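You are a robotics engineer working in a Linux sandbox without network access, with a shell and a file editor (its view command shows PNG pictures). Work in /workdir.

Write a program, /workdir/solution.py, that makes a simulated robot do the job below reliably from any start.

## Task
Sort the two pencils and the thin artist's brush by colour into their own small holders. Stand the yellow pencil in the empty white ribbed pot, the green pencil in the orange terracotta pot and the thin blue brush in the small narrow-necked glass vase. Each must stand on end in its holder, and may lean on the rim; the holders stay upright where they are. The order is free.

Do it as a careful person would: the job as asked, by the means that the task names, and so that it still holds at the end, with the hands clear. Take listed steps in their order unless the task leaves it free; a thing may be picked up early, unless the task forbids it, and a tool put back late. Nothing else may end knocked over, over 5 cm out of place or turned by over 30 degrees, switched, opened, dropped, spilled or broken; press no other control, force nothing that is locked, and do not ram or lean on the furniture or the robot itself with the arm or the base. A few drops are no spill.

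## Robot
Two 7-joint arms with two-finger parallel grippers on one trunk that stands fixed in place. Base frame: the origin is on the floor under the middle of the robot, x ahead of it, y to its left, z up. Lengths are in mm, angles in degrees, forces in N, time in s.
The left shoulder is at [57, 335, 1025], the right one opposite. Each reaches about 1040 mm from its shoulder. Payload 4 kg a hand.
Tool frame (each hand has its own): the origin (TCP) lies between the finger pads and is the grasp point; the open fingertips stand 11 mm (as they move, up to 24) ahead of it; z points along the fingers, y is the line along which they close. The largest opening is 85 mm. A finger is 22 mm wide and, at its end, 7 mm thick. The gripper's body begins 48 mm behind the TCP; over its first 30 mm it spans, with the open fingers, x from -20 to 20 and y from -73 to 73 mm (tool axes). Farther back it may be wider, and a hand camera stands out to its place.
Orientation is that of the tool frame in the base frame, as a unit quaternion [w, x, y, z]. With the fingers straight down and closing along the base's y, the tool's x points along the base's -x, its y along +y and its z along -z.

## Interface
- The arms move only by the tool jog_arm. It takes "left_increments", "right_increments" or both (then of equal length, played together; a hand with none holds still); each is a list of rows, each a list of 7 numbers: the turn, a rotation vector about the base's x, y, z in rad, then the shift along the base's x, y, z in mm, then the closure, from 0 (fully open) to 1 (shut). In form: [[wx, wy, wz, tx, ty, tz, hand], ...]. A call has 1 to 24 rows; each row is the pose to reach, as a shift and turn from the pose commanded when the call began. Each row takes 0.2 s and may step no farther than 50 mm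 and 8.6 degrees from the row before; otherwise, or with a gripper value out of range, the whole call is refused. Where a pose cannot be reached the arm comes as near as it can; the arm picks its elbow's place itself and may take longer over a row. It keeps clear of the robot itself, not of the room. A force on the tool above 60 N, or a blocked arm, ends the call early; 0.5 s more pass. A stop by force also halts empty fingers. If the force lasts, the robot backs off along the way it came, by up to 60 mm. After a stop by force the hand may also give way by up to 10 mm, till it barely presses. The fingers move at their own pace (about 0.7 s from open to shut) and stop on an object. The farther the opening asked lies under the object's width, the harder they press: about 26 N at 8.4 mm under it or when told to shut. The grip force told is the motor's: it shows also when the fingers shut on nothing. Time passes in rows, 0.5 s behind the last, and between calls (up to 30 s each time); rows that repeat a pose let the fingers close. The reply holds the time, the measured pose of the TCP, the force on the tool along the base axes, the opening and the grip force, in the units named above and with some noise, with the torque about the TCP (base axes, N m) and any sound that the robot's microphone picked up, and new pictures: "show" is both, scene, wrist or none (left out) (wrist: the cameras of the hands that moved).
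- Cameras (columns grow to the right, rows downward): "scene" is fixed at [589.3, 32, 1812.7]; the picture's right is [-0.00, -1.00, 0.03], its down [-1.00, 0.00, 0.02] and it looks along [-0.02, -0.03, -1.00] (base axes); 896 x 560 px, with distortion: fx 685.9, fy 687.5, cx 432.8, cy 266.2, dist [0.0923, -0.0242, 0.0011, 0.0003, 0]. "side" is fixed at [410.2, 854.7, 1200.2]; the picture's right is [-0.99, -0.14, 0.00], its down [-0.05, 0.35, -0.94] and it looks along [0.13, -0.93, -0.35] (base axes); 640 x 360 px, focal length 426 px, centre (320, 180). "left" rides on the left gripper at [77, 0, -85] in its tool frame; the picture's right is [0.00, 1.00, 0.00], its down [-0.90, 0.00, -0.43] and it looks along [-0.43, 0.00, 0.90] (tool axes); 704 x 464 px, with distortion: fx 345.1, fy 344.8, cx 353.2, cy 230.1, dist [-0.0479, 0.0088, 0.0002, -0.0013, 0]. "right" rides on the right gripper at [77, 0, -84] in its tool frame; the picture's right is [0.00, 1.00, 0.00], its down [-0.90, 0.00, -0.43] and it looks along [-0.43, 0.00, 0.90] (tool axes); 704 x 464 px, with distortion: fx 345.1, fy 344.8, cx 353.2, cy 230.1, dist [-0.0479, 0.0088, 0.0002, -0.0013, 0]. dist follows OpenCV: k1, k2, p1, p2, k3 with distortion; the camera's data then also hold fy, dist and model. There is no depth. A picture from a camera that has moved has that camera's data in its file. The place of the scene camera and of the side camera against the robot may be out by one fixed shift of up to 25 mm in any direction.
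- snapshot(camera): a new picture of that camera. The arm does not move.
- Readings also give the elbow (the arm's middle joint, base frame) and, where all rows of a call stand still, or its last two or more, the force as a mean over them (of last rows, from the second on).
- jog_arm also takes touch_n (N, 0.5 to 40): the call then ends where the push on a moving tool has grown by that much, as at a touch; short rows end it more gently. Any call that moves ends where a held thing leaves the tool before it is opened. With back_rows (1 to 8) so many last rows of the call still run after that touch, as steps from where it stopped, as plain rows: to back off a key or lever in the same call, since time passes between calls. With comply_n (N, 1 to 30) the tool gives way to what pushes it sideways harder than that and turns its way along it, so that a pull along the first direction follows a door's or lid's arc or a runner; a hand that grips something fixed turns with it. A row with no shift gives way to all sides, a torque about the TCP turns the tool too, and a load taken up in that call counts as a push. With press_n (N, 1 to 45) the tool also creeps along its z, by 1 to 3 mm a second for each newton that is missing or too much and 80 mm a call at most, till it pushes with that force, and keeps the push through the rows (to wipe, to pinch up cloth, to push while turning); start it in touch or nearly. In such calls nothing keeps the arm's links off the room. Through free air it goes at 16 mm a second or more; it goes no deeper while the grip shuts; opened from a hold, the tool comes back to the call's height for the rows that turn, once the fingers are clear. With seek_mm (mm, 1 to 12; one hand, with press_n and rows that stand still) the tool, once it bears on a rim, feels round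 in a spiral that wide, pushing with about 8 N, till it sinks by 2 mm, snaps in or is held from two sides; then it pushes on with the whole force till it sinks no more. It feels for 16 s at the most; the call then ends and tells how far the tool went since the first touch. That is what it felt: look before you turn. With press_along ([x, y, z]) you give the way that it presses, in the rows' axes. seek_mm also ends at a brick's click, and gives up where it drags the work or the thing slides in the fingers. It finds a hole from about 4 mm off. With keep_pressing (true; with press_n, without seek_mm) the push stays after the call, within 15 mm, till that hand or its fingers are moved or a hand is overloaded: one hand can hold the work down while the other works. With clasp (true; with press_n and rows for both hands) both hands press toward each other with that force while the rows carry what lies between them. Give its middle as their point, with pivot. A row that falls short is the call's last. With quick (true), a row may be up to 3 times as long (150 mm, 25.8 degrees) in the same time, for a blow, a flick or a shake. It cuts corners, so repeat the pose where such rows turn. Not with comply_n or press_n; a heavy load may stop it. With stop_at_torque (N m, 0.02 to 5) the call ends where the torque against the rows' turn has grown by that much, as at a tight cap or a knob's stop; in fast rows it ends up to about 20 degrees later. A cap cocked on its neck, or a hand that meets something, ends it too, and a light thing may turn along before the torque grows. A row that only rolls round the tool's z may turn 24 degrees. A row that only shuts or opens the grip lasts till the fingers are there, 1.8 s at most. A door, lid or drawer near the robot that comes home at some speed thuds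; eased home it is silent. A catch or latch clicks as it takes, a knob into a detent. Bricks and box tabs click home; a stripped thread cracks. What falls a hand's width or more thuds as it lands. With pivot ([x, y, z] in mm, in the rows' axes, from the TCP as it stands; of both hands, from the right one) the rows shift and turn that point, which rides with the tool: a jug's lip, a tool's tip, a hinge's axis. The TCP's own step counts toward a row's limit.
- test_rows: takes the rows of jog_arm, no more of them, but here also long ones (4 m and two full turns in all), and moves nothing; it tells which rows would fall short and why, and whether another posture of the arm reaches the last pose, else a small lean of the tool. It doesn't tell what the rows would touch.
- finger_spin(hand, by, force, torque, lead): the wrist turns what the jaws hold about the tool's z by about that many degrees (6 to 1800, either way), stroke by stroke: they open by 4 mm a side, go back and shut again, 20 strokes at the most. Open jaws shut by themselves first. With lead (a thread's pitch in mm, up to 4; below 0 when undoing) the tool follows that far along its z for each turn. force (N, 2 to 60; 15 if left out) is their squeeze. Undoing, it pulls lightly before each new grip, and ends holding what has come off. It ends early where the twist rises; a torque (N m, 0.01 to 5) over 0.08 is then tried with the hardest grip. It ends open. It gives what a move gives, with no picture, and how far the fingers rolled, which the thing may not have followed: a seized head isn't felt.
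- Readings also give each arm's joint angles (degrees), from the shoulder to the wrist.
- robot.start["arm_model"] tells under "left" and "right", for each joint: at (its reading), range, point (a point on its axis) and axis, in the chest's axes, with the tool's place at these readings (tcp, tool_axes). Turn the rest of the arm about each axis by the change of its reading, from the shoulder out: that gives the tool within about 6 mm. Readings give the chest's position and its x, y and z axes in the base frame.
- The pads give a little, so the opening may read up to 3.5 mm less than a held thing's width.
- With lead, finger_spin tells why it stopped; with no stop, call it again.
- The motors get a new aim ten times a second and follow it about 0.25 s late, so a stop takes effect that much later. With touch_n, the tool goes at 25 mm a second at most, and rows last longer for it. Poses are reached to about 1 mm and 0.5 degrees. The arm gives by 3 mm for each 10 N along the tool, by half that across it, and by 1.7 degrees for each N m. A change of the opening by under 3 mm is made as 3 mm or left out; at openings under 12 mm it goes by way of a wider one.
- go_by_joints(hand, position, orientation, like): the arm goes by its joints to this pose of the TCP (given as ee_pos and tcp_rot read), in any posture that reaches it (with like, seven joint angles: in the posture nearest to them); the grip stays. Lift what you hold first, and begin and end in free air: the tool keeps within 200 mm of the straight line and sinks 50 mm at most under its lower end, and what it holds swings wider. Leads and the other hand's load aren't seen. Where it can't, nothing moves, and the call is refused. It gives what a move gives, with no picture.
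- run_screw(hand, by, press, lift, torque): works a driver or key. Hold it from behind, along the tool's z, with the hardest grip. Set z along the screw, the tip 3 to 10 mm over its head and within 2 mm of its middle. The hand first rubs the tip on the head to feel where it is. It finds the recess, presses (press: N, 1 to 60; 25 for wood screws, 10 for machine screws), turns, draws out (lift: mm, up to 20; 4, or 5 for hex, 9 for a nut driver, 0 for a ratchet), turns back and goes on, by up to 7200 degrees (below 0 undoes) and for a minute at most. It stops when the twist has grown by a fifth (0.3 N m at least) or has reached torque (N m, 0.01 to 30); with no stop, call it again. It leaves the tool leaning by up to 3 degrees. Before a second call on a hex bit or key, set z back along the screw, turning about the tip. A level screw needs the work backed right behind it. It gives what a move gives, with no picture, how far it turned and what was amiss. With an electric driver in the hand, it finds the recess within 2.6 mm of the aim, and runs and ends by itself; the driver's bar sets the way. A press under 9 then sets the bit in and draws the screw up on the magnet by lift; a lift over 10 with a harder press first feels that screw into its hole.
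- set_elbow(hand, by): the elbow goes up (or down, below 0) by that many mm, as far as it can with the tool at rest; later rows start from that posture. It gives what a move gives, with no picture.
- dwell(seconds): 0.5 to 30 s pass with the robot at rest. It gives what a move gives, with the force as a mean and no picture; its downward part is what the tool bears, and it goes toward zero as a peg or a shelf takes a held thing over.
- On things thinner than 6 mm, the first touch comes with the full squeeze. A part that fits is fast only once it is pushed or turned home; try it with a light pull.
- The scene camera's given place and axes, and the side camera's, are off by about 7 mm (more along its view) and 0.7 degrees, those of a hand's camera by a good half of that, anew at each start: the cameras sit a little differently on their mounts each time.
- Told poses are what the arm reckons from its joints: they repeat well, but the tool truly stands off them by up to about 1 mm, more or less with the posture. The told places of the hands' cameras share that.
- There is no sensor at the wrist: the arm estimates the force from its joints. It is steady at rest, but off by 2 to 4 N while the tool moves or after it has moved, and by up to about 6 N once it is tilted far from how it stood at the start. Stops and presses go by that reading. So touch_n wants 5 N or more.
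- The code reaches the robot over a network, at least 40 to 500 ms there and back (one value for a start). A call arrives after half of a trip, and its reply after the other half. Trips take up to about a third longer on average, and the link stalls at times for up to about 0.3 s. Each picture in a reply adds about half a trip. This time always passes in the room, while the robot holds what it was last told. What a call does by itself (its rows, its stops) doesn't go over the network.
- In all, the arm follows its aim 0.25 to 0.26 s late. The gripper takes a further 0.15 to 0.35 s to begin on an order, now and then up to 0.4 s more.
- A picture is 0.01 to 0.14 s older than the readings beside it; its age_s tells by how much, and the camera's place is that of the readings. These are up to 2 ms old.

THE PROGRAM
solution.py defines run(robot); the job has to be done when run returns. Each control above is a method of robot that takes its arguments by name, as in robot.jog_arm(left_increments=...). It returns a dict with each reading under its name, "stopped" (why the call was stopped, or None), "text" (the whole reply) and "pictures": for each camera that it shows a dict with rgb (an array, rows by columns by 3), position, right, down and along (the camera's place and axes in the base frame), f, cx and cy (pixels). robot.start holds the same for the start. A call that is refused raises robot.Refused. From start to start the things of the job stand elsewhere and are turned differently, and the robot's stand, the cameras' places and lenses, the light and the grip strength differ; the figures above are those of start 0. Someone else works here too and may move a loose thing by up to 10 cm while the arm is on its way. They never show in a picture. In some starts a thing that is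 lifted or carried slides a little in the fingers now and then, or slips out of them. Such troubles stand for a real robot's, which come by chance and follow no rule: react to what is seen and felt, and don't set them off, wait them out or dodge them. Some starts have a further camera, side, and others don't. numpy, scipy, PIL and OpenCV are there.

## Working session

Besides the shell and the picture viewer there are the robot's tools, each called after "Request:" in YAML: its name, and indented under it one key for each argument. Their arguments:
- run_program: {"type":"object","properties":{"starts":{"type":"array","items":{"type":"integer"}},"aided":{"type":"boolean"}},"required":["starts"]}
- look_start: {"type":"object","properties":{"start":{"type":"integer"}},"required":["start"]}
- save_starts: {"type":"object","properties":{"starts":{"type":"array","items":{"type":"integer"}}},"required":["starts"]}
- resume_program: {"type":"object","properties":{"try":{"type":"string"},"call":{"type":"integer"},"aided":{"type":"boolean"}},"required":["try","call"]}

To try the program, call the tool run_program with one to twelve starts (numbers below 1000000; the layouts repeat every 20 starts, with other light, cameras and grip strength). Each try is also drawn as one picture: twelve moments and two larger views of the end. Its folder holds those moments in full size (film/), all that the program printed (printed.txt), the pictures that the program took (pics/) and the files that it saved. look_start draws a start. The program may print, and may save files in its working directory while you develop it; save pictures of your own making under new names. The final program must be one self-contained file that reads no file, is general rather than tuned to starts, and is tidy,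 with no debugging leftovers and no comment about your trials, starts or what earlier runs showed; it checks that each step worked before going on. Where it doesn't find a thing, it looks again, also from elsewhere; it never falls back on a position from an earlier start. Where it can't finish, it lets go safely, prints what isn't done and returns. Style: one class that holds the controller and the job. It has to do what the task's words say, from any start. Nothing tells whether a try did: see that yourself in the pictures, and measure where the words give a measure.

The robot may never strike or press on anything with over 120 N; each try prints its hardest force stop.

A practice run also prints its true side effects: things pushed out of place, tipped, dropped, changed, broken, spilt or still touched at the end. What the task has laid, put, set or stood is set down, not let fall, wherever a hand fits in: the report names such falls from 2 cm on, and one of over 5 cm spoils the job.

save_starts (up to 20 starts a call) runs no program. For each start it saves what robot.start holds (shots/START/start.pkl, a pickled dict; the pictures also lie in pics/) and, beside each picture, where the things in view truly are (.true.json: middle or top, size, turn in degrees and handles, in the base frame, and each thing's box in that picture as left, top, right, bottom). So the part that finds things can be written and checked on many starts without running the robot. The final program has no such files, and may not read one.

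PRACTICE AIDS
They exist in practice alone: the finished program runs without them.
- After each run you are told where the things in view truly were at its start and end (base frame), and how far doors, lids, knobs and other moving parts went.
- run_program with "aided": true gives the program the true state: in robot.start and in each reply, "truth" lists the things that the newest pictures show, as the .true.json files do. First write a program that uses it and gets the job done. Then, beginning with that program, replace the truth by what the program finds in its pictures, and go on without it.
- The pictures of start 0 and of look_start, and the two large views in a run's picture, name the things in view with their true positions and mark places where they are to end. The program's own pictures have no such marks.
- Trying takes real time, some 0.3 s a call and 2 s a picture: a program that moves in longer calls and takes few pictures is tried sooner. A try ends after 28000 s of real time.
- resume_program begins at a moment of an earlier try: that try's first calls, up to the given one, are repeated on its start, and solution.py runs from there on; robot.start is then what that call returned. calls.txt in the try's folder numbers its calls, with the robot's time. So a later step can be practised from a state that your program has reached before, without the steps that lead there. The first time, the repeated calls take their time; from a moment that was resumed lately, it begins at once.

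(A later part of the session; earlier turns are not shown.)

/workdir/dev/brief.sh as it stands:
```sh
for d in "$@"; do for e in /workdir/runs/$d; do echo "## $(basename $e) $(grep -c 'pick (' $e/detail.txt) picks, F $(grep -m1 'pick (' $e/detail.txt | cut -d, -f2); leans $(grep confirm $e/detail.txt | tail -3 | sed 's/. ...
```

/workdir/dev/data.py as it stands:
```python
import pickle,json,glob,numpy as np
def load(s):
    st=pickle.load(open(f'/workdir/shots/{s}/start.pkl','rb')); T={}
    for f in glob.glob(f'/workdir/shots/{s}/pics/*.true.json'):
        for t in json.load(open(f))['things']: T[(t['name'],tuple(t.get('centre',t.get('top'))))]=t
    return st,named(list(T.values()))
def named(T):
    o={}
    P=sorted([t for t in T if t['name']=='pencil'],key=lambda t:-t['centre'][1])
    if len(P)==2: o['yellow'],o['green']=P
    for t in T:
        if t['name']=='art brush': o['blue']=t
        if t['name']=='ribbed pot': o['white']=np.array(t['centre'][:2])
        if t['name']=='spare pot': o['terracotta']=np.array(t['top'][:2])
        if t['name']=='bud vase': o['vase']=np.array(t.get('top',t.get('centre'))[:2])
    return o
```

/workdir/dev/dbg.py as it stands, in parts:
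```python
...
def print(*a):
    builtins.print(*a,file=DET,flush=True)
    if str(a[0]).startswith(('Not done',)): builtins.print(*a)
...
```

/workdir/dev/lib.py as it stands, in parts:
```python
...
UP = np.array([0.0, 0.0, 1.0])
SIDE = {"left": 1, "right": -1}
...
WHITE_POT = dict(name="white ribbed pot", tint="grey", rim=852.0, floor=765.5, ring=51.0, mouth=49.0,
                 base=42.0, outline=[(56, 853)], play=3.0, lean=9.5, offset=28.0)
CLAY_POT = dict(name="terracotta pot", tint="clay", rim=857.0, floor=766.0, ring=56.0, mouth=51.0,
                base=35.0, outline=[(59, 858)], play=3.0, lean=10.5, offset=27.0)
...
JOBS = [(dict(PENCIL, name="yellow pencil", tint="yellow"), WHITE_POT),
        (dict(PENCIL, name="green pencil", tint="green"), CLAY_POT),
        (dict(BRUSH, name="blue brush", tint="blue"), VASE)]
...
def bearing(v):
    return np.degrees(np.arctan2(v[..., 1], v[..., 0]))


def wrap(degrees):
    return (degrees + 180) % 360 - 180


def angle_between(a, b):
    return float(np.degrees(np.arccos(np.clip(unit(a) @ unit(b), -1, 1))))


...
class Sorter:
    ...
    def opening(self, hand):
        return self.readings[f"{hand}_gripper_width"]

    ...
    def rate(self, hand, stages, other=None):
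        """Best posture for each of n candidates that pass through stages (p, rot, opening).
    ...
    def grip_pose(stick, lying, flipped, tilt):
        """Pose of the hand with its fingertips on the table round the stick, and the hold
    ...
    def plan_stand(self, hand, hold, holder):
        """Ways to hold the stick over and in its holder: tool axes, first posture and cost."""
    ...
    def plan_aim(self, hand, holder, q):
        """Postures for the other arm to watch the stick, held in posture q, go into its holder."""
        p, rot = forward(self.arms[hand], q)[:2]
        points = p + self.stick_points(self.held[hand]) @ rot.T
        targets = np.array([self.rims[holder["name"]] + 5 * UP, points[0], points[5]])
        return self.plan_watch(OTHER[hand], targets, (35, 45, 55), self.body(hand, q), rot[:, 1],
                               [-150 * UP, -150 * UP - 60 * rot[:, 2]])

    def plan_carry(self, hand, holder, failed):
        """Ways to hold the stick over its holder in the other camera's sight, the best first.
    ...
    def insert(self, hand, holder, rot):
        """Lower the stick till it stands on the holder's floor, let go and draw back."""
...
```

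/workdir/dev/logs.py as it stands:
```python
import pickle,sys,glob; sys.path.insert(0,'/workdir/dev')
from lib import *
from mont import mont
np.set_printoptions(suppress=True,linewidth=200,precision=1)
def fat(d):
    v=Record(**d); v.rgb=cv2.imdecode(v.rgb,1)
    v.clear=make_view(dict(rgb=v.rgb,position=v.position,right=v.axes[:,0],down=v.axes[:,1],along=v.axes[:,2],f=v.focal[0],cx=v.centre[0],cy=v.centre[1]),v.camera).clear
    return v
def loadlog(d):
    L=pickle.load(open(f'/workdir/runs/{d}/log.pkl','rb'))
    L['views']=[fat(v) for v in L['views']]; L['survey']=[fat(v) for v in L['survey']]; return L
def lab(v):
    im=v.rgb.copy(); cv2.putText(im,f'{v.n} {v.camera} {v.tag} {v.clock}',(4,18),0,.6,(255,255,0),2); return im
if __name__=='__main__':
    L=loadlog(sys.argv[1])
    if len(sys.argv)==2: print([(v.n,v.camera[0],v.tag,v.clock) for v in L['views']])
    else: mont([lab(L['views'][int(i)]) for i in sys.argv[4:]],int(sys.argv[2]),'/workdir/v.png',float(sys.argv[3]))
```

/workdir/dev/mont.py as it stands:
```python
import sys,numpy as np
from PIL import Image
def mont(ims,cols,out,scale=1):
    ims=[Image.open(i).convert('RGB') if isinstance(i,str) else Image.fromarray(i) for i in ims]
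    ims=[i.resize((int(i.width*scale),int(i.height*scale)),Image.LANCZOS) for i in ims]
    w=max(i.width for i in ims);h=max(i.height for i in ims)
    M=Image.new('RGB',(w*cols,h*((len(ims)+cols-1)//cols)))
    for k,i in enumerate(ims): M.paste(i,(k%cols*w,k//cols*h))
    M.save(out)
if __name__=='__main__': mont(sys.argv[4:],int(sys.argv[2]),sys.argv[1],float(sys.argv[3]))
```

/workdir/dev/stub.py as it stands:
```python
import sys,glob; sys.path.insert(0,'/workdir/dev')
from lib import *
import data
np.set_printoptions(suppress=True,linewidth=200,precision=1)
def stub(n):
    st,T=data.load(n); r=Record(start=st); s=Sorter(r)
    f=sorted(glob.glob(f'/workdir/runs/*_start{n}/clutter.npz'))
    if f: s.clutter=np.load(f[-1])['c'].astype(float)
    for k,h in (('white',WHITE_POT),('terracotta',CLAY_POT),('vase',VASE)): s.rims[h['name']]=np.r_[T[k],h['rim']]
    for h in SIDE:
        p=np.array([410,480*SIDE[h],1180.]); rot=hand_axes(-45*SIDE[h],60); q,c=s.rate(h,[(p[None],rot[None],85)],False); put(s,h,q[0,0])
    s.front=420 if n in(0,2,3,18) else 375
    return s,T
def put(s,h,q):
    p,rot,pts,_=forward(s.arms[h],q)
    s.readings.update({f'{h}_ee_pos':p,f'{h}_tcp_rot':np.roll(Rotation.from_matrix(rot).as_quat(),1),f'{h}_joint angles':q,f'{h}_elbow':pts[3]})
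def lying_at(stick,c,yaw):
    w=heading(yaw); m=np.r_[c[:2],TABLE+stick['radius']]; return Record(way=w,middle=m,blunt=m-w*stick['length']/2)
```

```bash
cd /workdir && sed -i 's/85)\],False)/85)])/' dev/stub.py && cat > dev/feas3.py <<'E'
from stub import *
import time
for n in range(int(sys.argv[1]),20,2):
    row=[]
    for k,(stick,holder) in enumerate(JOBS):
        for hand in SIDE:
            s,T=stub(n); ly=lying_at(stick,np.array([520.,100*SIDE[hand]]),90*SIDE[hand])
            p,rot,hold=s.grip_pose(stick,ly,False,20); q,c=s.rate(hand,[((p+100*UP)[None],rot[None],8)]); put(s,hand,q[0,0]); s.held[hand]=hold; s.readings[hand+'_gripper_width']=8
            t=time.time(); P=s.plan_carry(hand,holder,[]); t=time.time()-t
            st=s.plan_stand(hand,hold,holder)[2].min()
            row.append(f'{hand[0]} {st:4.1f}/'+(f'{P[0].cost:4.1f}/{s.plan_aim(hand,holder,P[0].q)[0].cost:3.1f}/{len(P)}' if P else '   none   '))
    print(n,' | '.join(row),round(t,1),flush=True)
E
cd dev; (OMP_NUM_THREADS=1 python3 feas3.py 0 > /tmp/a.txt & OMP_NUM_THREADS=1 python3 feas3.py 1 > /tmp/b.txt; wait); sort -n /tmp/a.txt /tmp/b.txt
```

```text
0 l  0.2/ 1.8/1.0/6 | r  0.2/ 2.3/1.4/6 | l  0.2/ 2.1/1.0/6 | r  0.2/ 2.1/1.2/6 | l  1.9/ 4.3/1.5/4 | r  2.0/ 5.8/2.6/6 0.6
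1 l  0.2/ 1.8/1.1/6 | r  0.3/ 2.3/1.4/6 | l  0.2/ 1.8/1.0/6 | r  0.1/ 1.7/1.2/6 | l  2.0/ 3.7/1.2/5 | r  1.9/ 4.2/1.4/6 0.6
2 l  0.2/ 2.0/1.2/6 | r  0.3/ 2.2/1.0/6 | l  0.2/ 1.9/1.2/6 | r  0.1/ 1.8/1.2/6 | l  1.9/ 3.6/1.2/5 | r  1.9/ 4.2/1.4/6 0.6
3 l  0.6/ 2.8/1.6/6 | r  0.7/ 3.0/1.6/5 | l  0.3/ 2.2/1.2/6 | r  0.2/ 2.2/1.3/6 | l  2.1/ 4.1/1.2/4 | r  1.9/ 5.0/1.5/6 0.6
4 l  0.1/ 1.7/1.2/6 | r  0.2/ 1.8/1.0/6 | l  0.2/ 2.0/1.0/6 | r  0.2/ 1.9/1.2/6 | l  2.0/ 4.2/1.4/4 | r  2.1/ 6.5/2.1/5 0.7
5 l  0.1/ 1.8/1.2/6 | r  0.4/ 2.2/1.2/6 | l  0.2/ 1.8/1.0/6 | r  0.2/ 2.0/1.2/6 | l  1.9/ 3.9/1.2/6 | r  1.9/ 4.2/1.1/5 0.6
6 l  0.1/ 1.9/1.2/6 | r  0.2/ 2.0/1.0/6 | l  0.2/ 1.8/1.0/6 | r  0.1/ 1.7/1.2/6 | l  2.0/ 3.9/1.3/4 | r  2.0/ 5.8/1.8/5 0.6
7 l  0.2/ 1.8/1.1/6 | r  0.3/ 2.1/1.0/6 | l  0.2/ 1.9/1.0/6 | r  0.1/ 1.8/1.2/6 | l  1.9/ 4.8/1.9/4 | r  2.1/ 5.7/2.4/5 0.6
8 l  0.1/ 1.8/1.2/6 | r  0.2/ 1.8/1.0/6 | l  0.2/ 1.9/1.1/6 | r  0.1/ 1.8/1.2/6 | l  2.3/ 5.2/1.6/2 | r  1.9/ 5.8/1.7/4 0.5
9 l  0.8/ 3.1/1.6/4 | r  0.5/ 2.7/1.6/4 | l  0.2/ 1.8/1.1/6 | r  0.3/ 2.3/1.4/6 | l  1.9/ 3.7/1.2/5 | r  1.9/ 3.8/1.2/6 0.6
10 l  0.6/ 2.7/1.4/6 | r  0.8/ 3.1/1.2/5 | l  0.2/ 1.9/1.0/6 | r  0.2/ 1.9/1.0/6 | l  1.9/ 4.1/1.4/5 | r  2.0/ 5.5/2.6/6 0.6
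11 l  0.1/ 1.9/1.2/6 | r  0.3/ 2.2/1.2/6 | l  0.2/ 1.8/1.0/6 | r  0.2/ 1.9/1.2/6 | l  1.9/ 4.0/1.4/4 | r  2.0/ 5.8/1.3/5 0.6
12 l  0.3/ 1.8/1.1/6 | r  0.5/ 2.2/1.0/6 | l  0.3/ 1.8/1.0/6 | r  0.1/ 1.8/1.2/6 | l  1.9/ 4.1/1.4/4 | r  2.0/ 5.8/1.8/5 0.6
13 l  0.5/ 2.8/1.4/6 | r  0.5/ 2.7/1.5/6 | l  0.1/ 1.8/1.2/6 | r  0.2/ 1.9/1.2/6 | l  2.0/ 3.8/1.2/4 | r  1.9/ 5.6/1.8/4 0.6
14 l  0.2/ 1.9/1.0/6 | r  0.2/ 1.8/1.1/6 | l  0.8/ 2.9/1.5/3 | r  0.6/ 2.1/1.1/5 | l  1.9/ 4.1/1.4/4 | r  1.9/ 4.5/1.7/5 0.6
15 l  0.2/ 2.0/1.2/6 | r  0.4/ 2.4/1.5/6 | l  0.3/ 2.0/1.0/6 | r  0.2/ 1.9/1.0/6 | l  2.3/ 4.4/1.1/3 | r  1.9/ 4.7/1.4/6 0.6
16 l  0.7/ 3.0/1.6/5 | r  0.8/ 2.3/1.0/4 | l  0.2/ 2.4/1.0/6 | r  0.3/ 2.1/1.0/6 | l  1.9/ 4.1/1.4/4 | r  1.9/ 5.5/2.8/5 0.6
17 l  0.1/ 2.3/1.7/6 | r  0.3/ 1.9/1.0/6 | l  1.0/ 3.6/2.0/6 | r  1.0/ 3.3/1.6/6 | l  1.9/ 5.5/1.7/3 | r  2.0/ 6.0/1.9/4 0.4
18 l  1.0/ 3.2/1.6/4 | r  1.0/ 3.2/1.6/3 | l  0.2/ 2.0/1.0/6 | r  0.1/ 2.4/1.2/6 | l  1.9/ 3.7/1.2/5 | r  1.9/ 5.3/2.7/4 0.5
19 l  0.9/ 2.8/1.2/4 | r  0.5/ 2.6/1.6/5 | l  0.2/ 2.0/1.2/6 | r  0.2/ 1.9/1.0/6 | l  1.9/ 4.1/1.4/4 | r  1.9/ 4.4/1.6/5 0.6
```

Request:
run_program:
  starts: [15,17,35,24,29,26]
  aided: true

```text
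start 15: the program ran to its end; ended at 346 s after 134 calls; force stops 0; side effects: none; picture: runs/018_start15/film.png
truly, at the start (base frame, mm): pencil middle [513.0, 162.0, 764.0], turned 12.0 degrees; ribbed pot middle [845.0, 75.0, 807.0], turned 17.0 degrees; pencil middle [493.0, 20.0, 764.0], turned 152.0 degrees; spare pot top [789.0, -75.0, 767.0], turned 93.0 degrees; art brush middle [655.0, -128.0, 765.0], turned -121.0 degrees; bud vase top [656.0, -394.0, 772.0], turned 79.0 degrees; bud vase middle [656.0, -394.0, 835.0], turned 79.0 degrees
truly, at the end (base frame, mm): pencil middle [864.0, 87.0, 830.0], turned 35.0 degrees; ribbed pot middle [845.0, 75.0, 807.0], turned 17.0 degrees; pencil middle [807.0, -59.0, 832.0], turned 47.0 degrees; spare pot top [789.0, -75.0, 767.0], turned 93.0 degrees; art brush middle [656.0, -394.0, 885.0], turned 34.0 degrees; bud vase top [656.0, -394.0, 772.0], turned 79.0 degrees; hand vacuum power button middle [766.0, 483.0, 912.0], slid to -0.0 (shut 0.0, open 2.0)
truly, parts that move: hand vacuum power button slides from 0 (shut) to 2 (open) mm: -0 at the start, -0 to -0 on the way, -0 at the end; ink pad lid turns from 0 (shut) to 172 (open) degrees: 172 at the start, 172 to 172 on the way, 172 at the end; left table drawer slides from 0 (shut) to 290 (open) mm: 0 at the start, 0 to 0 on the way, 0 at the end; specimen scale tare button slides from 0 (shut) to 2 (open) mm: -0 at the start, -0 to -0 on the way, -0 at the end

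start 17: the program ran to its end; ended at 335 s after 143 calls; force stops 0; side effects: none; picture: runs/018_start17/film.png
truly, at the start (base frame, mm): pencil middle [393.0, 116.0, 764.0], turned -5.0 degrees; ribbed pot middle [709.0, 50.0, 807.0], turned 90.0 degrees; pencil middle [450.0, -3.0, 764.0], turned 155.0 degrees; spare pot top [847.0, -38.0, 767.0], turned -94.0 degrees; art brush middle [492.0, -216.0, 765.0], turned -95.0 degrees; bud vase top [428.0, -145.0, 772.0], turned -84.0 degrees; bud vase middle [428.0, -145.0, 835.0], turned -84.0 degrees; small moss ball middle [645.0, 285.0, 850.0], turned -90.0 degrees; moss crumb middle [614.0, 203.0, 763.0], turned -22.0 degrees; moss crumb middle [632.0, 153.0, 764.0], turned -59.0 degrees; moss crumb middle [640.0, 215.0, 764.0], turned 2.0 degrees; grey pot middle [645.0, 285.0, 791.0], turned -90.0 degrees; moss crumb middle [670.0, 194.0, 764.0], turned -75.0 degrees; moss crumb middle [692.0, 229.0, 764.0], turned 8.0 degrees; rubber stamp middle [625.0, -370.0, 799.0], turned -90.0 degrees; hand vacuum power button middle [666.0, 483.0, 912.0], slid to -0.0 (shut 0.0, open 2.0)
truly, at the end (base frame, mm): pencil middle [751.0, 34.0, 851.0], turned -8.0 degrees; ribbed pot middle [709.0, 50.0, 807.0], turned 90.0 degrees; pencil middle [864.0, -54.0, 832.0], turned -38.0 degrees; spare pot top [847.0, -38.0, 767.0], turned -94.0 degrees; art brush middle [427.0, -144.0, 885.0], turned 47.0 degrees; bud vase top [428.0, -145.0, 772.0], turned -84.0 degrees; hand vacuum power button middle [666.0, 483.0, 912.0], slid to -0.0 (shut 0.0, open 2.0); hand vacuum middle [660.0, 563.0, 836.0], turned -86.0 degrees; small moss ball middle [645.0, 285.0, 850.0], turned -90.0 degrees
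truly, parts that move: hand vacuum power button slides from 0 (shut) to 2 (open) mm: -0 at the start, -0 to -0 on the way, -0 at the end; ink pad lid turns from 0 (shut) to 172 (open) degrees: 172 at the start, 172 to 172 on the way, 172 at the end; specimen scale tare button slides from 0 (shut) to 2 (open) mm: -0 at the start, -0 to -0 on the way, -0 at the end; right table drawer slides from 0 (shut) to 290 (open) mm: 0 at the start, 0 to 0 on the way, 0 at the end; left table drawer slides from 0 (shut) to 290 (open) mm: 0 at the start, 0 to 0 on the way, 0 at the end; fossils drawer slides from 0 (shut) to 150 (open) mm: 0 at the start, 0 to 0 on the way, 0 at the end; labels drawer slides from 0 (shut) to 150 (open) mm: 0 at the start, 0 to 0 on the way, 0 at the end; shells drawer slides from 0 (shut) to 150 (open) mm: 0 at the start, 0 to 0 on the way, 0 at the end

start 35: the program ran to its end; ended at 324 s after 148 calls; force stops 0; side effects: none; picture: runs/018_start35/film.png
truly, at the start (base frame, mm): pencil middle [513.0, 162.0, 764.0], turned 12.0 degrees; ribbed pot middle [845.0, 75.0, 807.0], turned 17.0 degrees; pencil middle [493.0, 20.0, 764.0], turned 152.0 degrees; spare pot top [789.0, -75.0, 767.0], turned 93.0 degrees; art brush middle [655.0, -128.0, 765.0], turned -121.0 degrees; bud vase top [656.0, -394.0, 772.0], turned 79.0 degrees; bud vase middle [656.0, -394.0, 835.0], turned 79.0 degrees; rubber stamp middle [725.0, -370.0, 799.0], turned -90.0 degrees; small moss ball middle [745.0, 285.0, 850.0], turned -90.0 degrees; moss crumb middle [714.0, 203.0, 763.0], turned -22.0 degrees; moss crumb middle [732.0, 153.0, 764.0], turned -59.0 degrees
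truly, at the end (base frame, mm): pencil middle [859.0, 33.0, 850.0], turned 108.0 degrees; ribbed pot middle [845.0, 75.0, 807.0], turned 17.0 degrees; pencil middle [779.0, -96.0, 832.0], turned -111.0 degrees; art brush middle [656.0, -395.0, 885.0], turned 29.0 degrees; bud vase top [656.0, -394.0, 772.0], turned 79.0 degrees; hand vacuum power button middle [766.0, 483.0, 912.0], slid to -0.0 (shut 0.0, open 2.0)
truly, parts that move: hand vacuum power button slides from 0 (shut) to 2 (open) mm: -0 at the start, -0 to -0 on the way, -0 at the end; left table drawer slides from 0 (shut) to 290 (open) mm: 0 at the start, 0 to 0 on the way, 0 at the end; ink pad lid turns from 0 (shut) to 172 (open) degrees: 172 at the start, 172 to 172 on the way, 172 at the end; specimen scale tare button slides from 0 (shut) to 2 (open) mm: -0 at the start, -0 to -0 on the way, -0 at the end

start 24: the program ran to its end; ended at 373 s after 145 calls; force stops 0; side effects: none; picture: runs/018_start24/film.png
truly, at the start (base frame, mm): pencil middle [441.0, 178.0, 764.0], turned 44.0 degrees; ribbed pot middle [730.0, 48.0, 807.0], turned 88.0 degrees; pencil middle [490.0, 19.0, 764.0], turned 153.0 degrees; spare pot top [730.0, -100.0, 767.0], turned -90.0 degrees; art brush middle [492.0, -176.0, 765.0], turned 126.0 degrees; bud vase top [455.0, -372.0, 772.0], turned 47.0 degrees; bud vase middle [455.0, -372.0, 835.0], turned 47.0 degrees; small moss ball middle [695.0, 285.0, 850.0], turned -90.0 degrees; moss crumb middle [664.0, 203.0, 763.0], turned -22.0 degrees; moss crumb middle [682.0, 153.0, 764.0], turned -59.0 degrees; moss crumb middle [690.0, 215.0, 764.0], turned 2.0 degrees; grey pot middle [695.0, 285.0, 791.0], turned -90.0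 degrees; moss crumb middle [720.0, 194.0, 764.0], turned -75.0 degrees; rubber stamp middle [675.0, -370.0, 799.0], turned -90.0 degrees
truly, at the end (base frame, mm): pencil middle [769.0, 72.0, 851.0], turned -151.0 degrees; ribbed pot middle [730.0, 48.0, 807.0], turned 88.0 degrees; pencil middle [749.0, -114.0, 832.0], turned -25.0 degrees; spare pot top [730.0, -100.0, 767.0], turned -90.0 degrees; art brush middle [456.0, -373.0, 885.0], turned 95.0 degrees; bud vase top [455.0, -372.0, 772.0], turned 47.0 degrees; bud vase middle [455.0, -372.0, 835.0], turned 47.0 degrees; hand vacuum power button middle [716.0, 483.0, 912.0], slid to -0.0 (shut 0.0, open 2.0)
truly, parts that move: hand vacuum power button slides from 0 (shut) to 2 (open) mm: -0 at the start, -0 to -0 on the way, -0 at the end; specimen scale tare button slides from 0 (shut) to 2 (open) mm: -0 at the start, -0 to -0 on the way, -0 at the end; ink pad lid turns from 0 (shut) to 172 (open) degrees: 172 at the start, 172 to 172 on the way, 172 at the end

start 29: the program ran to its end; ended at 447 s after 178 calls; force stops 0; side effects: none; picture: runs/018_start29/film.png
truly, at the start (base frame, mm): pencil middle [575.0, 160.0, 764.0], turned 116.0 degrees; ribbed pot middle [965.0, -18.0, 807.0], turned 8.0 degrees; pencil middle [547.0, -18.0, 764.0], turned -180.0 degrees; spare pot top [778.0, 137.0, 767.0], turned -111.0 degrees; art brush middle [541.0, -200.0, 765.0], turned 110.0 degrees; bud vase top [688.0, -15.0, 772.0], turned 74.0 degrees; small moss ball middle [695.0, 335.0, 850.0], turned -90.0 degrees; moss crumb middle [664.0, 253.0, 763.0], turned -22.0 degrees; moss crumb middle [682.0, 203.0, 764.0], turned -59.0 degrees; bud vase middle [688.0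, -15.0, 835.0], turned 74.0 degrees; moss crumb middle [690.0, 265.0, 764.0], turned 2.0 degrees; grey pot middle [695.0, 335.0, 791.0], turned -90.0 degrees
truly, at the end (base frame, mm): pencil middle [995.0, 15.0, 851.0], turned 49.0 degrees; ribbed pot middle [965.0, -18.0, 807.0], turned 8.0 degrees; pencil middle [801.0, 178.0, 851.0], turned 65.0 degrees; spare pot top [778.0, 137.0, 767.0], turned -111.0 degrees; art brush middle [687.0, -15.0, 885.0], turned 59.0 degrees; bud vase top [688.0, -15.0, 772.0], turned 74.0 degrees; hand vacuum power button middle [716.0, 533.0, 912.0], slid to -0.0 (shut 0.0, open 2.0)
truly, parts that move: hand vacuum power button slides from 0 (shut) to 2 (open) mm: -0 at the start, -0 to -0 on the way, -0 at the end; specimen scale tare button slides from 0 (shut) to 2 (open) mm: -0 at the start, -0 to -0 on the way, -0 at the end; ink pad lid turns from 0 (shut) to 172 (open) degrees: 172 at the start, 172 to 172 on the way, 172 at the end; fossils drawer slides from 0 (shut) to 150 (open) mm: 0 at the start, 0 to 0 on the way, 0 at the end; shells drawer slides from 0 (shut) to 150 (open) mm: 0 at the start, 0 to 0 on the way, 0 at the end; labels drawer slides from 0 (shut) to 150 (open) mm: 0 at the start, 0 to 0 on the way, 0 at the end; desk lamp switch slides from 0 (shut) to 2 (open) mm: -0 at the start, -0 to -0 on the way, -0 at the end; keys drawer slides from 0 (shut) to 150 (open) mm: 0 at the start, 0 to 0 on the way, 0 at the end

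start 26: the program ran to its end; ended at 351 s after 145 calls; force stops 0; side effects: none; picture: runs/018_start26/film.png
truly, at the start (base frame, mm): pencil middle [565.0, 241.0, 764.0], turned 178.0 degrees; ribbed pot middle [747.0, 105.0, 807.0], turned 59.0 degrees; pencil middle [418.0, 99.0, 764.0], turned -114.0 degrees; spare pot top [730.0, -50.0, 767.0], turned -90.0 degrees; art brush middle [475.0, -79.0, 765.0], turned 15.0 degrees; bud vase top [521.0, -345.0, 772.0], turned -68.0 degrees; small moss ball middle [695.0, 335.0, 850.0], turned -90.0 degrees; moss crumb middle [682.0, 203.0, 764.0], turned -59.0 degrees; moss crumb middle [664.0, 253.0, 763.0], turned -22.0 degrees; bud vase middle [521.0, -345.0, 835.0], turned -68.0 degrees; moss crumb middle [690.0, 265.0, 764.0], turned 2.0 degrees; moss crumb middle [720.0, 244.0, 764.0], turned -75.0 degrees; grey pot middle [695.0, 335.0, 791.0], turned -90.0 degrees; terracotta pot middle [730.0, -50.0, 809.0], turned -90.0 degrees
truly, at the end (base frame, mm): pencil middle [749.0, 127.0, 830.0], turned 84.0 degrees; ribbed pot middle [747.0, 105.0, 807.0], turned 59.0 degrees; pencil middle [735.0, -73.0, 832.0], turned -70.0 degrees; spare pot top [730.0, -50.0, 767.0], turned -90.0 degrees; art brush middle [521.0, -345.0, 885.0], turned -90.0 degrees; bud vase top [521.0, -345.0, 772.0], turned -68.0 degrees; hand vacuum power button middle [716.0, 533.0, 912.0], slid to -0.0 (shut 0.0, open 2.0); bud vase middle [521.0, -345.0, 835.0], turned -68.0 degrees
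truly, parts that move: hand vacuum power button slides from 0 (shut) to 2 (open) mm: -0 at the start, -0 to -0 on the way, -0 at the end; specimen scale tare button slides from 0 (shut) to 2 (open) mm: -0 at the start, -0 to -0 on the way, -0 at the end; ink pad lid turns from 0 (shut) to 172 (open) degrees: 172 at the start, 172 to 172 on the way, 172 at the end
```

```bash
cd /workdir && sh dev/brief.sh '018*'; grep -c close_views runs/018*/detail.txt
```

```text
## 018_start15 3 picks, F  35.6; leans 38 40 3 
   REFUSED right [-31.5  18.8  -0.  114.1  81.9 -51.5 -50.6] it found no way there; nothing moved
   REFUSED right [-31.4  11.4  -0.  104.7  95.4 -51.  -72.1] it found no way there; nothing moved
## 018_start17 3 picks, F  42.9; leans 8 41 8 
 246.4 pick raised the blue brush is not where it was seen
## 018_start24 3 picks, F  32.1; leans 7 41 7 
 193.4 pick raised the green pencil is not where it was seen
## 018_start26 3 picks, F  44.4; leans 39 39 3 
   REFUSED left [ 44.5  18.6   0.   97.3 -66.   17.7  72.8] it found no way there; nothing moved
   REFUSED left [ 40.1  30.8 -10.9  82.  -77.   13.2  88.8] it found no way there; nothing moved
## 018_start29 3 picks, F  37.6; leans 6 15 1 
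   REFUSED left [  29.    46.6   19.3   53.6  100.   -22.1 -102.5] it found no way there; nothing moved
   REFUSED left [  29.    46.6   19.3   53.6  100.   -22.1 -102.5] it found no way there; nothing moved
   REFUSED left [  26.1   64.3   32.6   31.6   94.1  -28.5 -112.1] it found no way there; nothing moved
 250.7 pick raised the green pencil is not where it was seen
## 018_start35 3 picks, F  42.1; leans 13 39 1 
 170.4 pick raised the green pencil is not where it was seen
   REFUSED right [-31.8  18.7  -0.  114.2  82.  -51.7 -50.6] it found no way there; nothing moved
   REFUSED right [-31.6  11.3  -0.  104.8  95.4 -51.2 -72.1] it found no way there; nothing moved
   REFUSED right [-31.8  18.7  -0.  114.2  82.  -51.7 -50.6] it found no way there; nothing moved
runs/018_start15/detail.txt:0
runs/018_start17/detail.txt:0
runs/018_start24/detail.txt:0
runs/018_start26/detail.txt:0
runs/018_start29/detail.txt:2
runs/018_start35/detail.txt:0
```

```bash
cd /workdir && cat > dev/slide.py <<'E'
import sys,glob,os,re; sys.path.insert(0,'/workdir/dev')
from logs import *
rows=[]
for pat in sys.argv[1:]:
  for d in sorted(glob.glob('runs/'+pat)):
    if not os.path.exists(d+'/log.pkl'): continue
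    L=pickle.load(open(d+'/log.pkl','rb')); V=[Record(**v) for v in L['views']]
    det=open(d+'/detail.txt').read()
    lows=[(float(a),float(b)) for a,b in re.findall(r' ([\d.]+) lower \(([-\d.]+),',det)]
    F=re.findall(r"pick \('\w+', ([\d.]+)",det)
    for i,v in enumerate(V):
        if v.tag!='insert': continue
        h=[h for h in SIDE if v.held[h]][0]; H=v.held[h]
        if H['stick']['tint']=='blue': continue
        holder=WHITE_POT if H['stick']['tint']=='yellow' else CLAY_POT; rim=v.rims[holder['name']]
        p,R=v.poses[h]; way=R@H['way']; tip=p+R@H['tip']
        nxt=[w for w in V[i:] if w.tag=='overview'][:3]
        T=[t for w in nxt for t in w.truth or [] if t['name']=='pencil' and t['centre'][2]>790 and np.linalg.norm(np.array(t['centre'][:2])-rim[:2])<60]
        low=[b for a,b in lows if a>v.clock+1][:1]
        if T: rows.append((H['stick']['tint'],T[0]['centre'][2]<840,d[5:],h[0],'flip' if H['flipped'] else '','toward',round(float(wrap(bearing(way)-bearing(R[:,2])))),'pitch',round(float(np.degrees(np.arcsin(R[2,2])))),'lean',round(angle_between(way,UP),1),'off',round(float(np.linalg.norm((tip-rim)[:2])),1),'low',low,'F',F[0],'end',round(float(wrap(bearing(np.array(T[0]['centre'])-rim)-bearing(way))))))
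for r in sorted(rows): print(*r)
E
python3 dev/slide.py '013*' '016*' '017*' '018*'
```

```text
green False 013_start4 r  toward 1 pitch -30 lean 10.4 off 27.7 low [-1.4] F 32.7 end 6
green False 016_start10 r  toward -1 pitch -29 lean 10.5 off 27.2 low [0.1] F 41.9 end 5
green False 016_start12 l  toward -1 pitch -20 lean 10.4 off 27.2 low [-0.8] F 20.2 end 3
green False 016_start13 l  toward -1 pitch -30 lean 10.5 off 27.6 low [-3.8] F 30.7 end -1
green False 016_start8 l  toward -1 pitch -31 lean 10.7 off 26.9 low [-2.2] F 28.2 end -1
green False 016_start9 l  toward 1 pitch -30 lean 10.5 off 26.9 low [-4.0] F 39.9 end 1
green False 017_start15 r  toward -1 pitch -30 lean 10.4 off 27.2 low [-2.1] F 36.0 end 1
green False 017_start16 l  toward 1 pitch -20 lean 10.6 off 26.3 low [-0.0] F 24.8 end 1
green False 017_start17 r  toward -98 pitch -27 lean 10.6 off 27.2 low [-1.7] F 42.0 end 2
green False 017_start17 r  toward -92 pitch -10 lean 10.7 off 26.5 low [-0.6] F 42.0 end 0
green False 017_start18 l  toward 1 pitch -30 lean 10.5 off 27.3 low [-2.8] F 28.7 end -3
green False 017_start19 r  toward 1 pitch -30 lean 10.3 off 28.0 low [-0.7] F 33.2 end -1
green False 018_start29 r  toward -2 pitch -30 lean 10.4 off 27.0 low [-1.0] F 37.6 end 4
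green True 013_start3 l  toward -49 pitch -26 lean 10.7 off 26.9 low [-3.5] F 32.5 end -1
green True 016_start14 r  toward -47 pitch -17 lean 10.7 off 27.0 low [-0.2] F 44.1 end -2
green True 017_start11 r  toward 0 pitch -31 lean 10.6 off 26.8 low [-1.6] F 21.9 end -5
green True 018_start15 r  toward 1 pitch -31 lean 10.6 off 26.5 low [-2.6] F 35.6 end -5
green True 018_start17 r  toward -46 pitch -16 lean 10.5 off 26.7 low [0.5] F 42.9 end 4
green True 018_start24 r  toward -48 pitch -26 lean 10.6 off 27.0 low [-0.3] F 32.1 end 0
green True 018_start26 l  toward -47 pitch -27 lean 10.5 off 27.1 low [-3.4] F 44.4 end 2
green True 018_start35 l  toward -47 pitch -27 lean 10.3 off 27.6 low [-5.8] F 42.1 end -1
yellow False 013_start3 r  toward 93 pitch -20 lean 9.4 off 28.1 low [-3.2] F 32.5 end -2
yellow False 016_start10 l  toward -46 pitch -16 lean 9.6 off 28.0 low [-2.3] F 41.9 end -2
yellow False 016_start12 l  toward -46 pitch -7 lean 9.7 off 28.1 low [-3.9] F 20.2 end 3
yellow False 016_start13 r  toward -50 pitch -37 lean 9.8 off 27.8 low [-3.2] F 30.7 end 1
yellow False 016_start14 l  toward -1 pitch -29 lean 9.5 off 27.7 low [-6.2] F 44.1 end 1
yellow False 016_start8 l  toward 46 pitch -6 lean 9.2 off 28.8 low [-2.1] F 28.2 end 1
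yellow False 016_start9 l  toward 1 pitch -9 lean 9.2 off 28.6 low [-2.7] F 39.9 end 1
yellow False 017_start11 r  toward -1 pitch -29 lean 9.6 off 27.7 low [-0.5] F 21.9 end 0
yellow False 017_start15 l  toward -1 pitch -29 lean 9.3 off 28.4 low [-4.1] F 36.0 end 1
yellow False 017_start16 r  toward 93 pitch -20 lean 9.2 off 28.7 low [-2.7] F 24.8 end -2
yellow False 017_start17 l  toward 0 pitch -19 lean 9.6 off 28.5 low [-1.2] F 42.0 end 1
yellow False 017_start18 l  toward -93 pitch -10 lean 9.4 off 28.0 low [-4.0] F 28.7 end 1
yellow False 017_start19 l flip toward -94 pitch -9 lean 9.7 off 27.7 low [-6.3] F 33.2 end 0
yellow False 018_start17 l  toward 0 pitch -29 lean 9.8 off 27.2 low [-4.2] F 42.9 end 3
yellow False 018_start24 l flip toward 48 pitch -26 lean 9.5 off 27.6 low [-1.7] F 32.1 end 1
yellow False 018_start29 l  toward 46 pitch -17 lean 9.6 off 27.6 low [-2.1] F 37.6 end 3
yellow False 018_start35 l flip toward -47 pitch -26 lean 9.5 off 27.9 low [-1.5] F 42.1 end 1
yellow True 018_start15 l  toward 48 pitch -26 lean 9.6 off 27.6 low [-4.9] F 35.6 end 6
yellow True 018_start26 r  toward 48 pitch -27 lean 9.6 off 28.4 low [-1.7] F 44.4 end -1
```

```bash
cd /workdir && for r in 018_start24 018_start15 018_start26; do grep -h "lower (-\|carry" runs/$r/detail.txt | cut -c1-100; done; python3 - <<'E'
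import re
for r in ('018_start24','018_start15','018_start26'):
    det=open(f'/workdir/runs/{r}/detail.txt').read().split('\n'); calls=[l.split() for l in open(f'/workdir/runs/{r}/calls.txt')]
    for i,l in enumerate(det):
        if ' lower (' in l and 'check_rim' in det[i-1]:
            t=float(l.split()[0]); print(r,t,[c[0] for c in calls if abs(float(c[1])-t)<0.25])
E
```

```text
 122.8 lower (-0.7, [-0.5, 2.2, 4.0])
 138.0 carry ('w=7.6 tip [-119.7   67.5] ang 70.0 mid [764.2  68.2 968.2]', [0.86, -0.23, -0.45])
 155.7 lower (-1.7, [-1.1, 2.4, 2.5])
 244.1 carry ('w=7.6 tip [-125.3   69.6] ang 70.0 mid [ 765.7 -122.8  972.7]', [0.86, 0.24, -0.46])
 263.9 lower (-0.3, [1.2, 2.3, 1.5])
 304.2 lower (-0.1, [0.3, 0.1, 2.6])
 325.1 carry ('w=8.0 tip [-147.2   76.7] ang 70.0 mid [ 455.1 -371.8 1051.3]', [0.29, 0.89, -0.34])
 350.9 lower (-1.8, [-1.3, 0.4, 1.3])
 124.7 lower (-0.2, [0.9, 0.0, -0.8])
 139.9 carry ('w=7.6 tip [-125.3   69.6] ang 70.0 mid [882.7  97.3 967.9]', [0.86, -0.23, -0.45])
 158.4 lower (-4.9, [0.4, -0.3, 2.6])
 213.6 carry ('w=7.6 tip [-125.3   69.6] ang 70.0 mid [821.2 -43.3 972.6]', [0.58, 0.64, -0.51])
 231.2 lower (-2.6, [0.3, -0.8, -0.9])
 274.1 lower (-0.1, [0.7, -0.1, -0.3])
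 298.1 carry ('w=8.0 tip [-147.2   76.7] ang 70.0 mid [ 657.8 -393.9 1051.1]', [0.86, 0.38, -0.34])
 326.3 lower (-2.5, [0.9, -2.6, 0.1])
 121.0 lower (-0.1, [1.3, 0.0, 3.3])
 135.6 carry ('w=7.6 tip [-125.3   69.6] ang 70.0 mid [750.1 146.8 967.9]', [0.75, 0.49, -0.45])
 152.3 lower (-1.7, [2.4, -0.6, 2.0])
 189.7 lower (-0.2, [-2.7, 1.1, 1.5])
 204.2 carry ('w=7.6 tip [-125.3   69.6] ang 70.0 mid [734.2 -94.1 972.6]', [0.75, -0.48, -0.46])
 220.9 lower (-3.4, [-1.0, -0.2, 1.5])
 261.9 lower (-0.1, [-1.0, 0.5, 2.4])
 277.7 carry ('w=8.4 tip [-157.5   49. ] ang 80.0 mid [ 519.2 -345.  1050.8]', [0.49, -0.85, -0.17])
 290.5 carry ('w=8.4 tip [-157.5   49. ] ang 80.0 mid [ 517.9 -342.7 1053.7]', [0.8, -0.58, -0.17])
 313.2 carry ('w=8.4 tip [-155.4   51.5] ang 79.1 mid [ 519.9 -345.6 1050.9]', [-0.1, -0.98, -0.19])
 331.6 lower (-0.8, [0.7, -2.2, 1.3])
018_start24 155.7 ['56']
018_start24 263.9 ['102']
018_start24 350.9 ['136']
018_start15 158.4 ['57']
018_start15 231.2 ['87']
018_start15 326.3 ['123']
018_start26 152.3 ['56']
018_start26 220.9 ['85']
018_start26 331.6 ['134']
```

```bash
cd /workdir && cat > dev/exp_rel.py <<'E'
import numpy as np
def run(robot):
    st=robot.start
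    h=[h for h in ('left','right') if st[h+'_gripper_width']<20][0]; P=np.array(st[h+'_ee_pos'])
    def show(tag,r):
        T=[t for t in r.get('truth') or [] if t['name']=='pencil' and t['centre'][2]>800]
        T=sorted(T,key=lambda t:np.linalg.norm(t['centre']-P))[:1]
        print(tag,r['clock'],r[h+'_ee_pos'],r[h+'_gripper_width'],r[h+'_force'],[(t['centre'],t['tilt'],t['yaw']) for t in T])
    def jog(tag,rows): show(tag,robot.jog_arm(**{h+'_increments':rows}))
    show('start',st)
    MODE
E
sed 's/MODE/jog("still",[[0,0,0,0,0,0,1]]*3); [jog("open",[[0,0,0,0,0,0,1-40\/85]]*(1 if i else 1)) for i in range(6)]/' dev/exp_rel.py > solution.py; grep -n "Lining" runs/018*/detail.txt
```

```text
runs/018_start26/detail.txt:42:Lining up again: the blue brush could not be lined up with the glass vase.
runs/018_start26/detail.txt:48:Lining up again: the blue brush could not be lined up with the glass vase.
runs/018_start29/detail.txt:55:Lining up again: the blue brush could not be lined up with the glass vase.
```

Request:
resume_program:
  try: "018_start24"
  call: 102
  aided: true

```text
start 24: the program ran to its end; ended at 273 s after 7 calls; force stops 0; side effects: none; picture: runs/019_start24/film.png
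truly, at the start (base frame, mm): pencil middle [441.0, 178.0, 764.0], turned 44.0 degrees; ribbed pot middle [730.0, 48.0, 807.0], turned 88.0 degrees; pencil middle [490.0, 19.0, 764.0], turned 153.0 degrees; spare pot top [730.0, -100.0, 767.0], turned -90.0 degrees; art brush middle [492.0, -176.0, 765.0], turned 126.0 degrees; bud vase top [455.0, -372.0, 772.0], turned 47.0 degrees; bud vase middle [455.0, -372.0, 835.0], turned 47.0 degrees; small moss ball middle [695.0, 285.0, 850.0], turned -90.0 degrees; moss crumb middle [664.0, 203.0, 763.0], turned -22.0 degrees; moss crumb middle [682.0, 153.0, 764.0], turned -59.0 degrees; moss crumb middle [690.0, 215.0, 764.0], turned 2.0 degrees; grey pot middle [695.0, 285.0, 791.0], turned -90.0 degrees; moss crumb middle [720.0, 194.0, 764.0], turned -75.0 degrees; rubber stamp middle [675.0, -370.0, 799.0], turned -90.0 degrees
truly, at the end (base frame, mm): pencil middle [769.0, 72.0, 851.0], turned -151.0 degrees; ribbed pot middle [730.0, 48.0, 807.0], turned 88.0 degrees; pencil middle [749.0, -115.0, 832.0], turned -25.0 degrees; spare pot top [730.0, -100.0, 767.0], turned -90.0 degrees; art brush middle [492.0, -176.0, 765.0], turned 126.0 degrees; bud vase top [455.0, -372.0, 772.0], turned 47.0 degrees; terracotta pot middle [730.0, -100.0, 809.0], turned -90.0 degrees; ammonite label card middle [850.0, -165.0, 760.0], turned -101.0 degrees; ink pad middle [765.0, -295.0, 766.0], turned -81.0 degrees; ink pad lid middle [840.0, -283.0, 775.0], turned to 172.0 degrees (shut 0.0, open 172.0); moss crumb middle [682.0, 153.0, 764.0], turned -59.0 degrees; moss crumb middle [720.0, 194.0, 764.0], turned -75.0 degrees; moss crumb middle [664.0, 203.0, 763.0], turned -22.0 degrees; moss crumb middle [690.0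, 215.0, 764.0], turned 2.0 degrees; rubber stamp middle [675.0, -370.0, 799.0], turned -90.0 degrees; small moss ball middle [695.0, 285.0, 850.0], turned -90.0 degrees
truly, parts that move: hand vacuum power button slides from 0 (shut) to 2 (open) mm: -0 at the start, -0 to -0 on the way, -0 at the end; specimen scale tare button slides from 0 (shut) to 2 (open) mm: -0 at the start, -0 to -0 on the way, -0 at the end; ink pad lid turns from 0 (shut) to 172 (open) degrees: 172 at the start, 172 to 172 on the way, 172 at the end
start 263.9 [752.9, -134.7, 904.4] 6.8 [1.2, 2.3, 1.5] [([767.0, -124.0, 852.0], 84, -28.0)]
still 265.5 [752.2, -135.3, 904.9] 6.8 [1.0, 3.2, 0.4] [([767.0, -125.0, 852.0], 85, -29.0)]
open 267.2 [751.8, -135.0, 904.8] 40.1 [0.7, 1.7, 0.7] [([749.0, -115.0, 832.0], 64, -25.0)]
open 268.3 [751.8, -134.9, 904.9] 40.1 [0.5, 2.0, 0.6] [([749.0, -115.0, 832.0], 64, -25.0)]
open 269.5 [751.8, -134.9, 904.9] 40.1 [0.7, 1.9, 0.5] [([749.0, -115.0, 832.0], 64, -25.0)]
open 270.7 [751.8, -134.9, 904.9] 40.1 [0.9, 1.9, 0.8] [([749.0, -115.0, 832.0], 64, -25.0)]
open 271.9 [751.8, -134.9, 904.9] 40.1 [0.8, 1.8, 0.9] [([749.0, -115.0, 832.0], 64, -25.0)]
open 273.0 [751.8, -134.9, 904.9] 40.1 [0.6, 1.8, 0.7] [([749.0, -115.0, 832.0], 64, -25.0)]
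```

```bash
cd /workdir && sed 's/MODE/jog("raise",[[0,0,0,0,0,1.5,1]]*4); [jog("open",[[0,0,0,0,0,0,1-40\/85]]*2) for i in range(2)]/' dev/exp_rel.py > solution.py
```

```text
(no output)
```

Request:
resume_program:
  try: "018_start24"
  call: 102
  aided: true

```text
start 24: the program ran to its end; ended at 269 s after 3 calls; force stops 0; side effects: none; picture: runs/020_start24/film.png
truly, at the start (base frame, mm): pencil middle [441.0, 178.0, 764.0], turned 44.0 degrees; ribbed pot middle [730.0, 48.0, 807.0], turned 88.0 degrees; pencil middle [490.0, 19.0, 764.0], turned 153.0 degrees; spare pot top [730.0, -100.0, 767.0], turned -90.0 degrees; art brush middle [492.0, -176.0, 765.0], turned 126.0 degrees; bud vase top [455.0, -372.0, 772.0], turned 47.0 degrees; bud vase middle [455.0, -372.0, 835.0], turned 47.0 degrees; small moss ball middle [695.0, 285.0, 850.0], turned -90.0 degrees; moss crumb middle [664.0, 203.0, 763.0], turned -22.0 degrees; moss crumb middle [682.0, 153.0, 764.0], turned -59.0 degrees; moss crumb middle [690.0, 215.0, 764.0], turned 2.0 degrees; grey pot middle [695.0, 285.0, 791.0], turned -90.0 degrees; moss crumb middle [720.0, 194.0, 764.0], turned -75.0 degrees; rubber stamp middle [675.0, -370.0, 799.0], turned -90.0 degrees
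truly, at the end (base frame, mm): pencil middle [769.0, 72.0, 851.0], turned -151.0 degrees; ribbed pot middle [730.0, 48.0, 807.0], turned 88.0 degrees; pencil middle [749.0, -114.0, 832.0], turned -28.0 degrees; spare pot top [730.0, -100.0, 767.0], turned -90.0 degrees; art brush middle [492.0, -176.0, 765.0], turned 126.0 degrees; bud vase top [455.0, -372.0, 772.0], turned 47.0 degrees; terracotta pot middle [730.0, -100.0, 809.0], turned -90.0 degrees; ammonite label card middle [850.0, -165.0, 760.0], turned -101.0 degrees; ink pad middle [765.0, -295.0, 766.0], turned -81.0 degrees; ink pad lid middle [840.0, -283.0, 775.0], turned to 172.0 degrees (shut 0.0, open 172.0); moss crumb middle [682.0, 153.0, 764.0], turned -59.0 degrees; rubber stamp middle [675.0, -370.0, 799.0], turned -90.0 degrees; small moss ball middle [695.0, 285.0, 850.0], turned -90.0 degrees; grey pot middle [695.0, 285.0, 791.0], turned -90.0 degrees; bud vase middle [455.0, -372.0, 835.0], turned 47.0 degrees; specimen scale middle [915.0, -475.0, 769.0], turned -97.0 degrees
truly, parts that move: ink pad lid turns from 0 (shut) to 172 (open) degrees: 172 at the start, 172 to 172 on the way, 172 at the end
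start 263.9 [752.9, -134.7, 904.4] 6.8 [1.2, 2.3, 1.5] [([767.0, -124.0, 852.0], 84, -28.0)]
raise 265.7 [752.4, -134.7, 906.0] 6.8 [0.6, 2.2, 0.5] [([767.0, -125.0, 853.0], 85, -28.0)]
open 267.4 [751.9, -134.3, 906.2] 40.1 [1.1, 2.6, 0.0] [([749.0, -114.0, 832.0], 66, -28.0)]
open 268.8 [751.9, -134.4, 906.1] 40.1 [0.8, 2.9, -0.1] [([749.0, -114.0, 832.0], 66, -28.0)]
```

```bash
cd /workdir && sed 's/MODE/[jog("out",[[0,0,0,0.83*2,-0.55*2,0,1]]*3) for i in range(2)]; [jog("open",[[0,0,0,0,0,0,1-40\/85]]*2) for i in range(2)]/' dev/exp_rel.py > solution.py
```

```text
(no output)
```

Request:
resume_program:
  try: "018_start24"
  call: 102
  aided: true

```text
start 24: the program ran to its end; ended at 270 s after 4 calls; force stops 0; side effects: none; picture: runs/021_start24/film.png
truly, at the start (base frame, mm): pencil middle [441.0, 178.0, 764.0], turned 44.0 degrees; ribbed pot middle [730.0, 48.0, 807.0], turned 88.0 degrees; pencil middle [490.0, 19.0, 764.0], turned 153.0 degrees; spare pot top [730.0, -100.0, 767.0], turned -90.0 degrees; art brush middle [492.0, -176.0, 765.0], turned 126.0 degrees; bud vase top [455.0, -372.0, 772.0], turned 47.0 degrees; bud vase middle [455.0, -372.0, 835.0], turned 47.0 degrees; small moss ball middle [695.0, 285.0, 850.0], turned -90.0 degrees; moss crumb middle [664.0, 203.0, 763.0], turned -22.0 degrees; moss crumb middle [682.0, 153.0, 764.0], turned -59.0 degrees; moss crumb middle [690.0, 215.0, 764.0], turned 2.0 degrees; grey pot middle [695.0, 285.0, 791.0], turned -90.0 degrees; moss crumb middle [720.0, 194.0, 764.0], turned -75.0 degrees; rubber stamp middle [675.0, -370.0, 799.0], turned -90.0 degrees
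truly, at the end (base frame, mm): pencil middle [769.0, 72.0, 851.0], turned -151.0 degrees; ribbed pot middle [730.0, 48.0, 807.0], turned 88.0 degrees; pencil middle [770.0, -126.0, 852.0], turned -28.0 degrees; spare pot top [730.0, -100.0, 767.0], turned -90.0 degrees; art brush middle [492.0, -176.0, 765.0], turned 126.0 degrees; bud vase top [455.0, -372.0, 772.0], turned 47.0 degrees; terracotta pot middle [730.0, -100.0, 809.0], turned -90.0 degrees; ammonite label card middle [850.0, -165.0, 760.0], turned -101.0 degrees; ink pad middle [765.0, -295.0, 766.0], turned -81.0 degrees; ink pad lid middle [840.0, -283.0, 775.0], turned to 172.0 degrees (shut 0.0, open 172.0); moss crumb middle [682.0, 153.0, 764.0], turned -59.0 degrees; rubber stamp middle [675.0, -370.0, 799.0], turned -90.0 degrees; small moss ball middle [695.0, 285.0, 850.0], turned -90.0 degrees; grey pot middle [695.0, 285.0, 791.0], turned -90.0 degrees; bud vase middle [455.0, -372.0, 835.0], turned 47.0 degrees; specimen scale middle [915.0, -475.0, 769.0], turned -97.0 degrees
truly, parts that move: ink pad lid turns from 0 (shut) to 172 (open) degrees: 172 at the start, 172 to 172 on the way, 172 at the end
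start 263.9 [752.9, -134.7, 904.4] 6.8 [1.2, 2.3, 1.5] [([767.0, -124.0, 852.0], 84, -28.0)]
out 265.5 [753.6, -135.2, 904.9] 6.8 [0.2, 3.1, 0.4] [([768.0, -125.0, 852.0], 84, -28.0)]
out 267.1 [755.8, -136.9, 904.7] 6.8 [0.3, 3.6, 0.6] [([770.0, -126.0, 852.0], 84, -28.0)]
open 269.0 [755.8, -136.9, 904.8] 40.1 [0.5, 4.0, 0.7] [([770.0, -126.0, 852.0], 84, -28.0)]
open 270.3 [755.8, -136.9, 904.8] 40.1 [0.3, 3.6, 0.6] [([770.0, -126.0, 852.0], 84, -28.0)]
```

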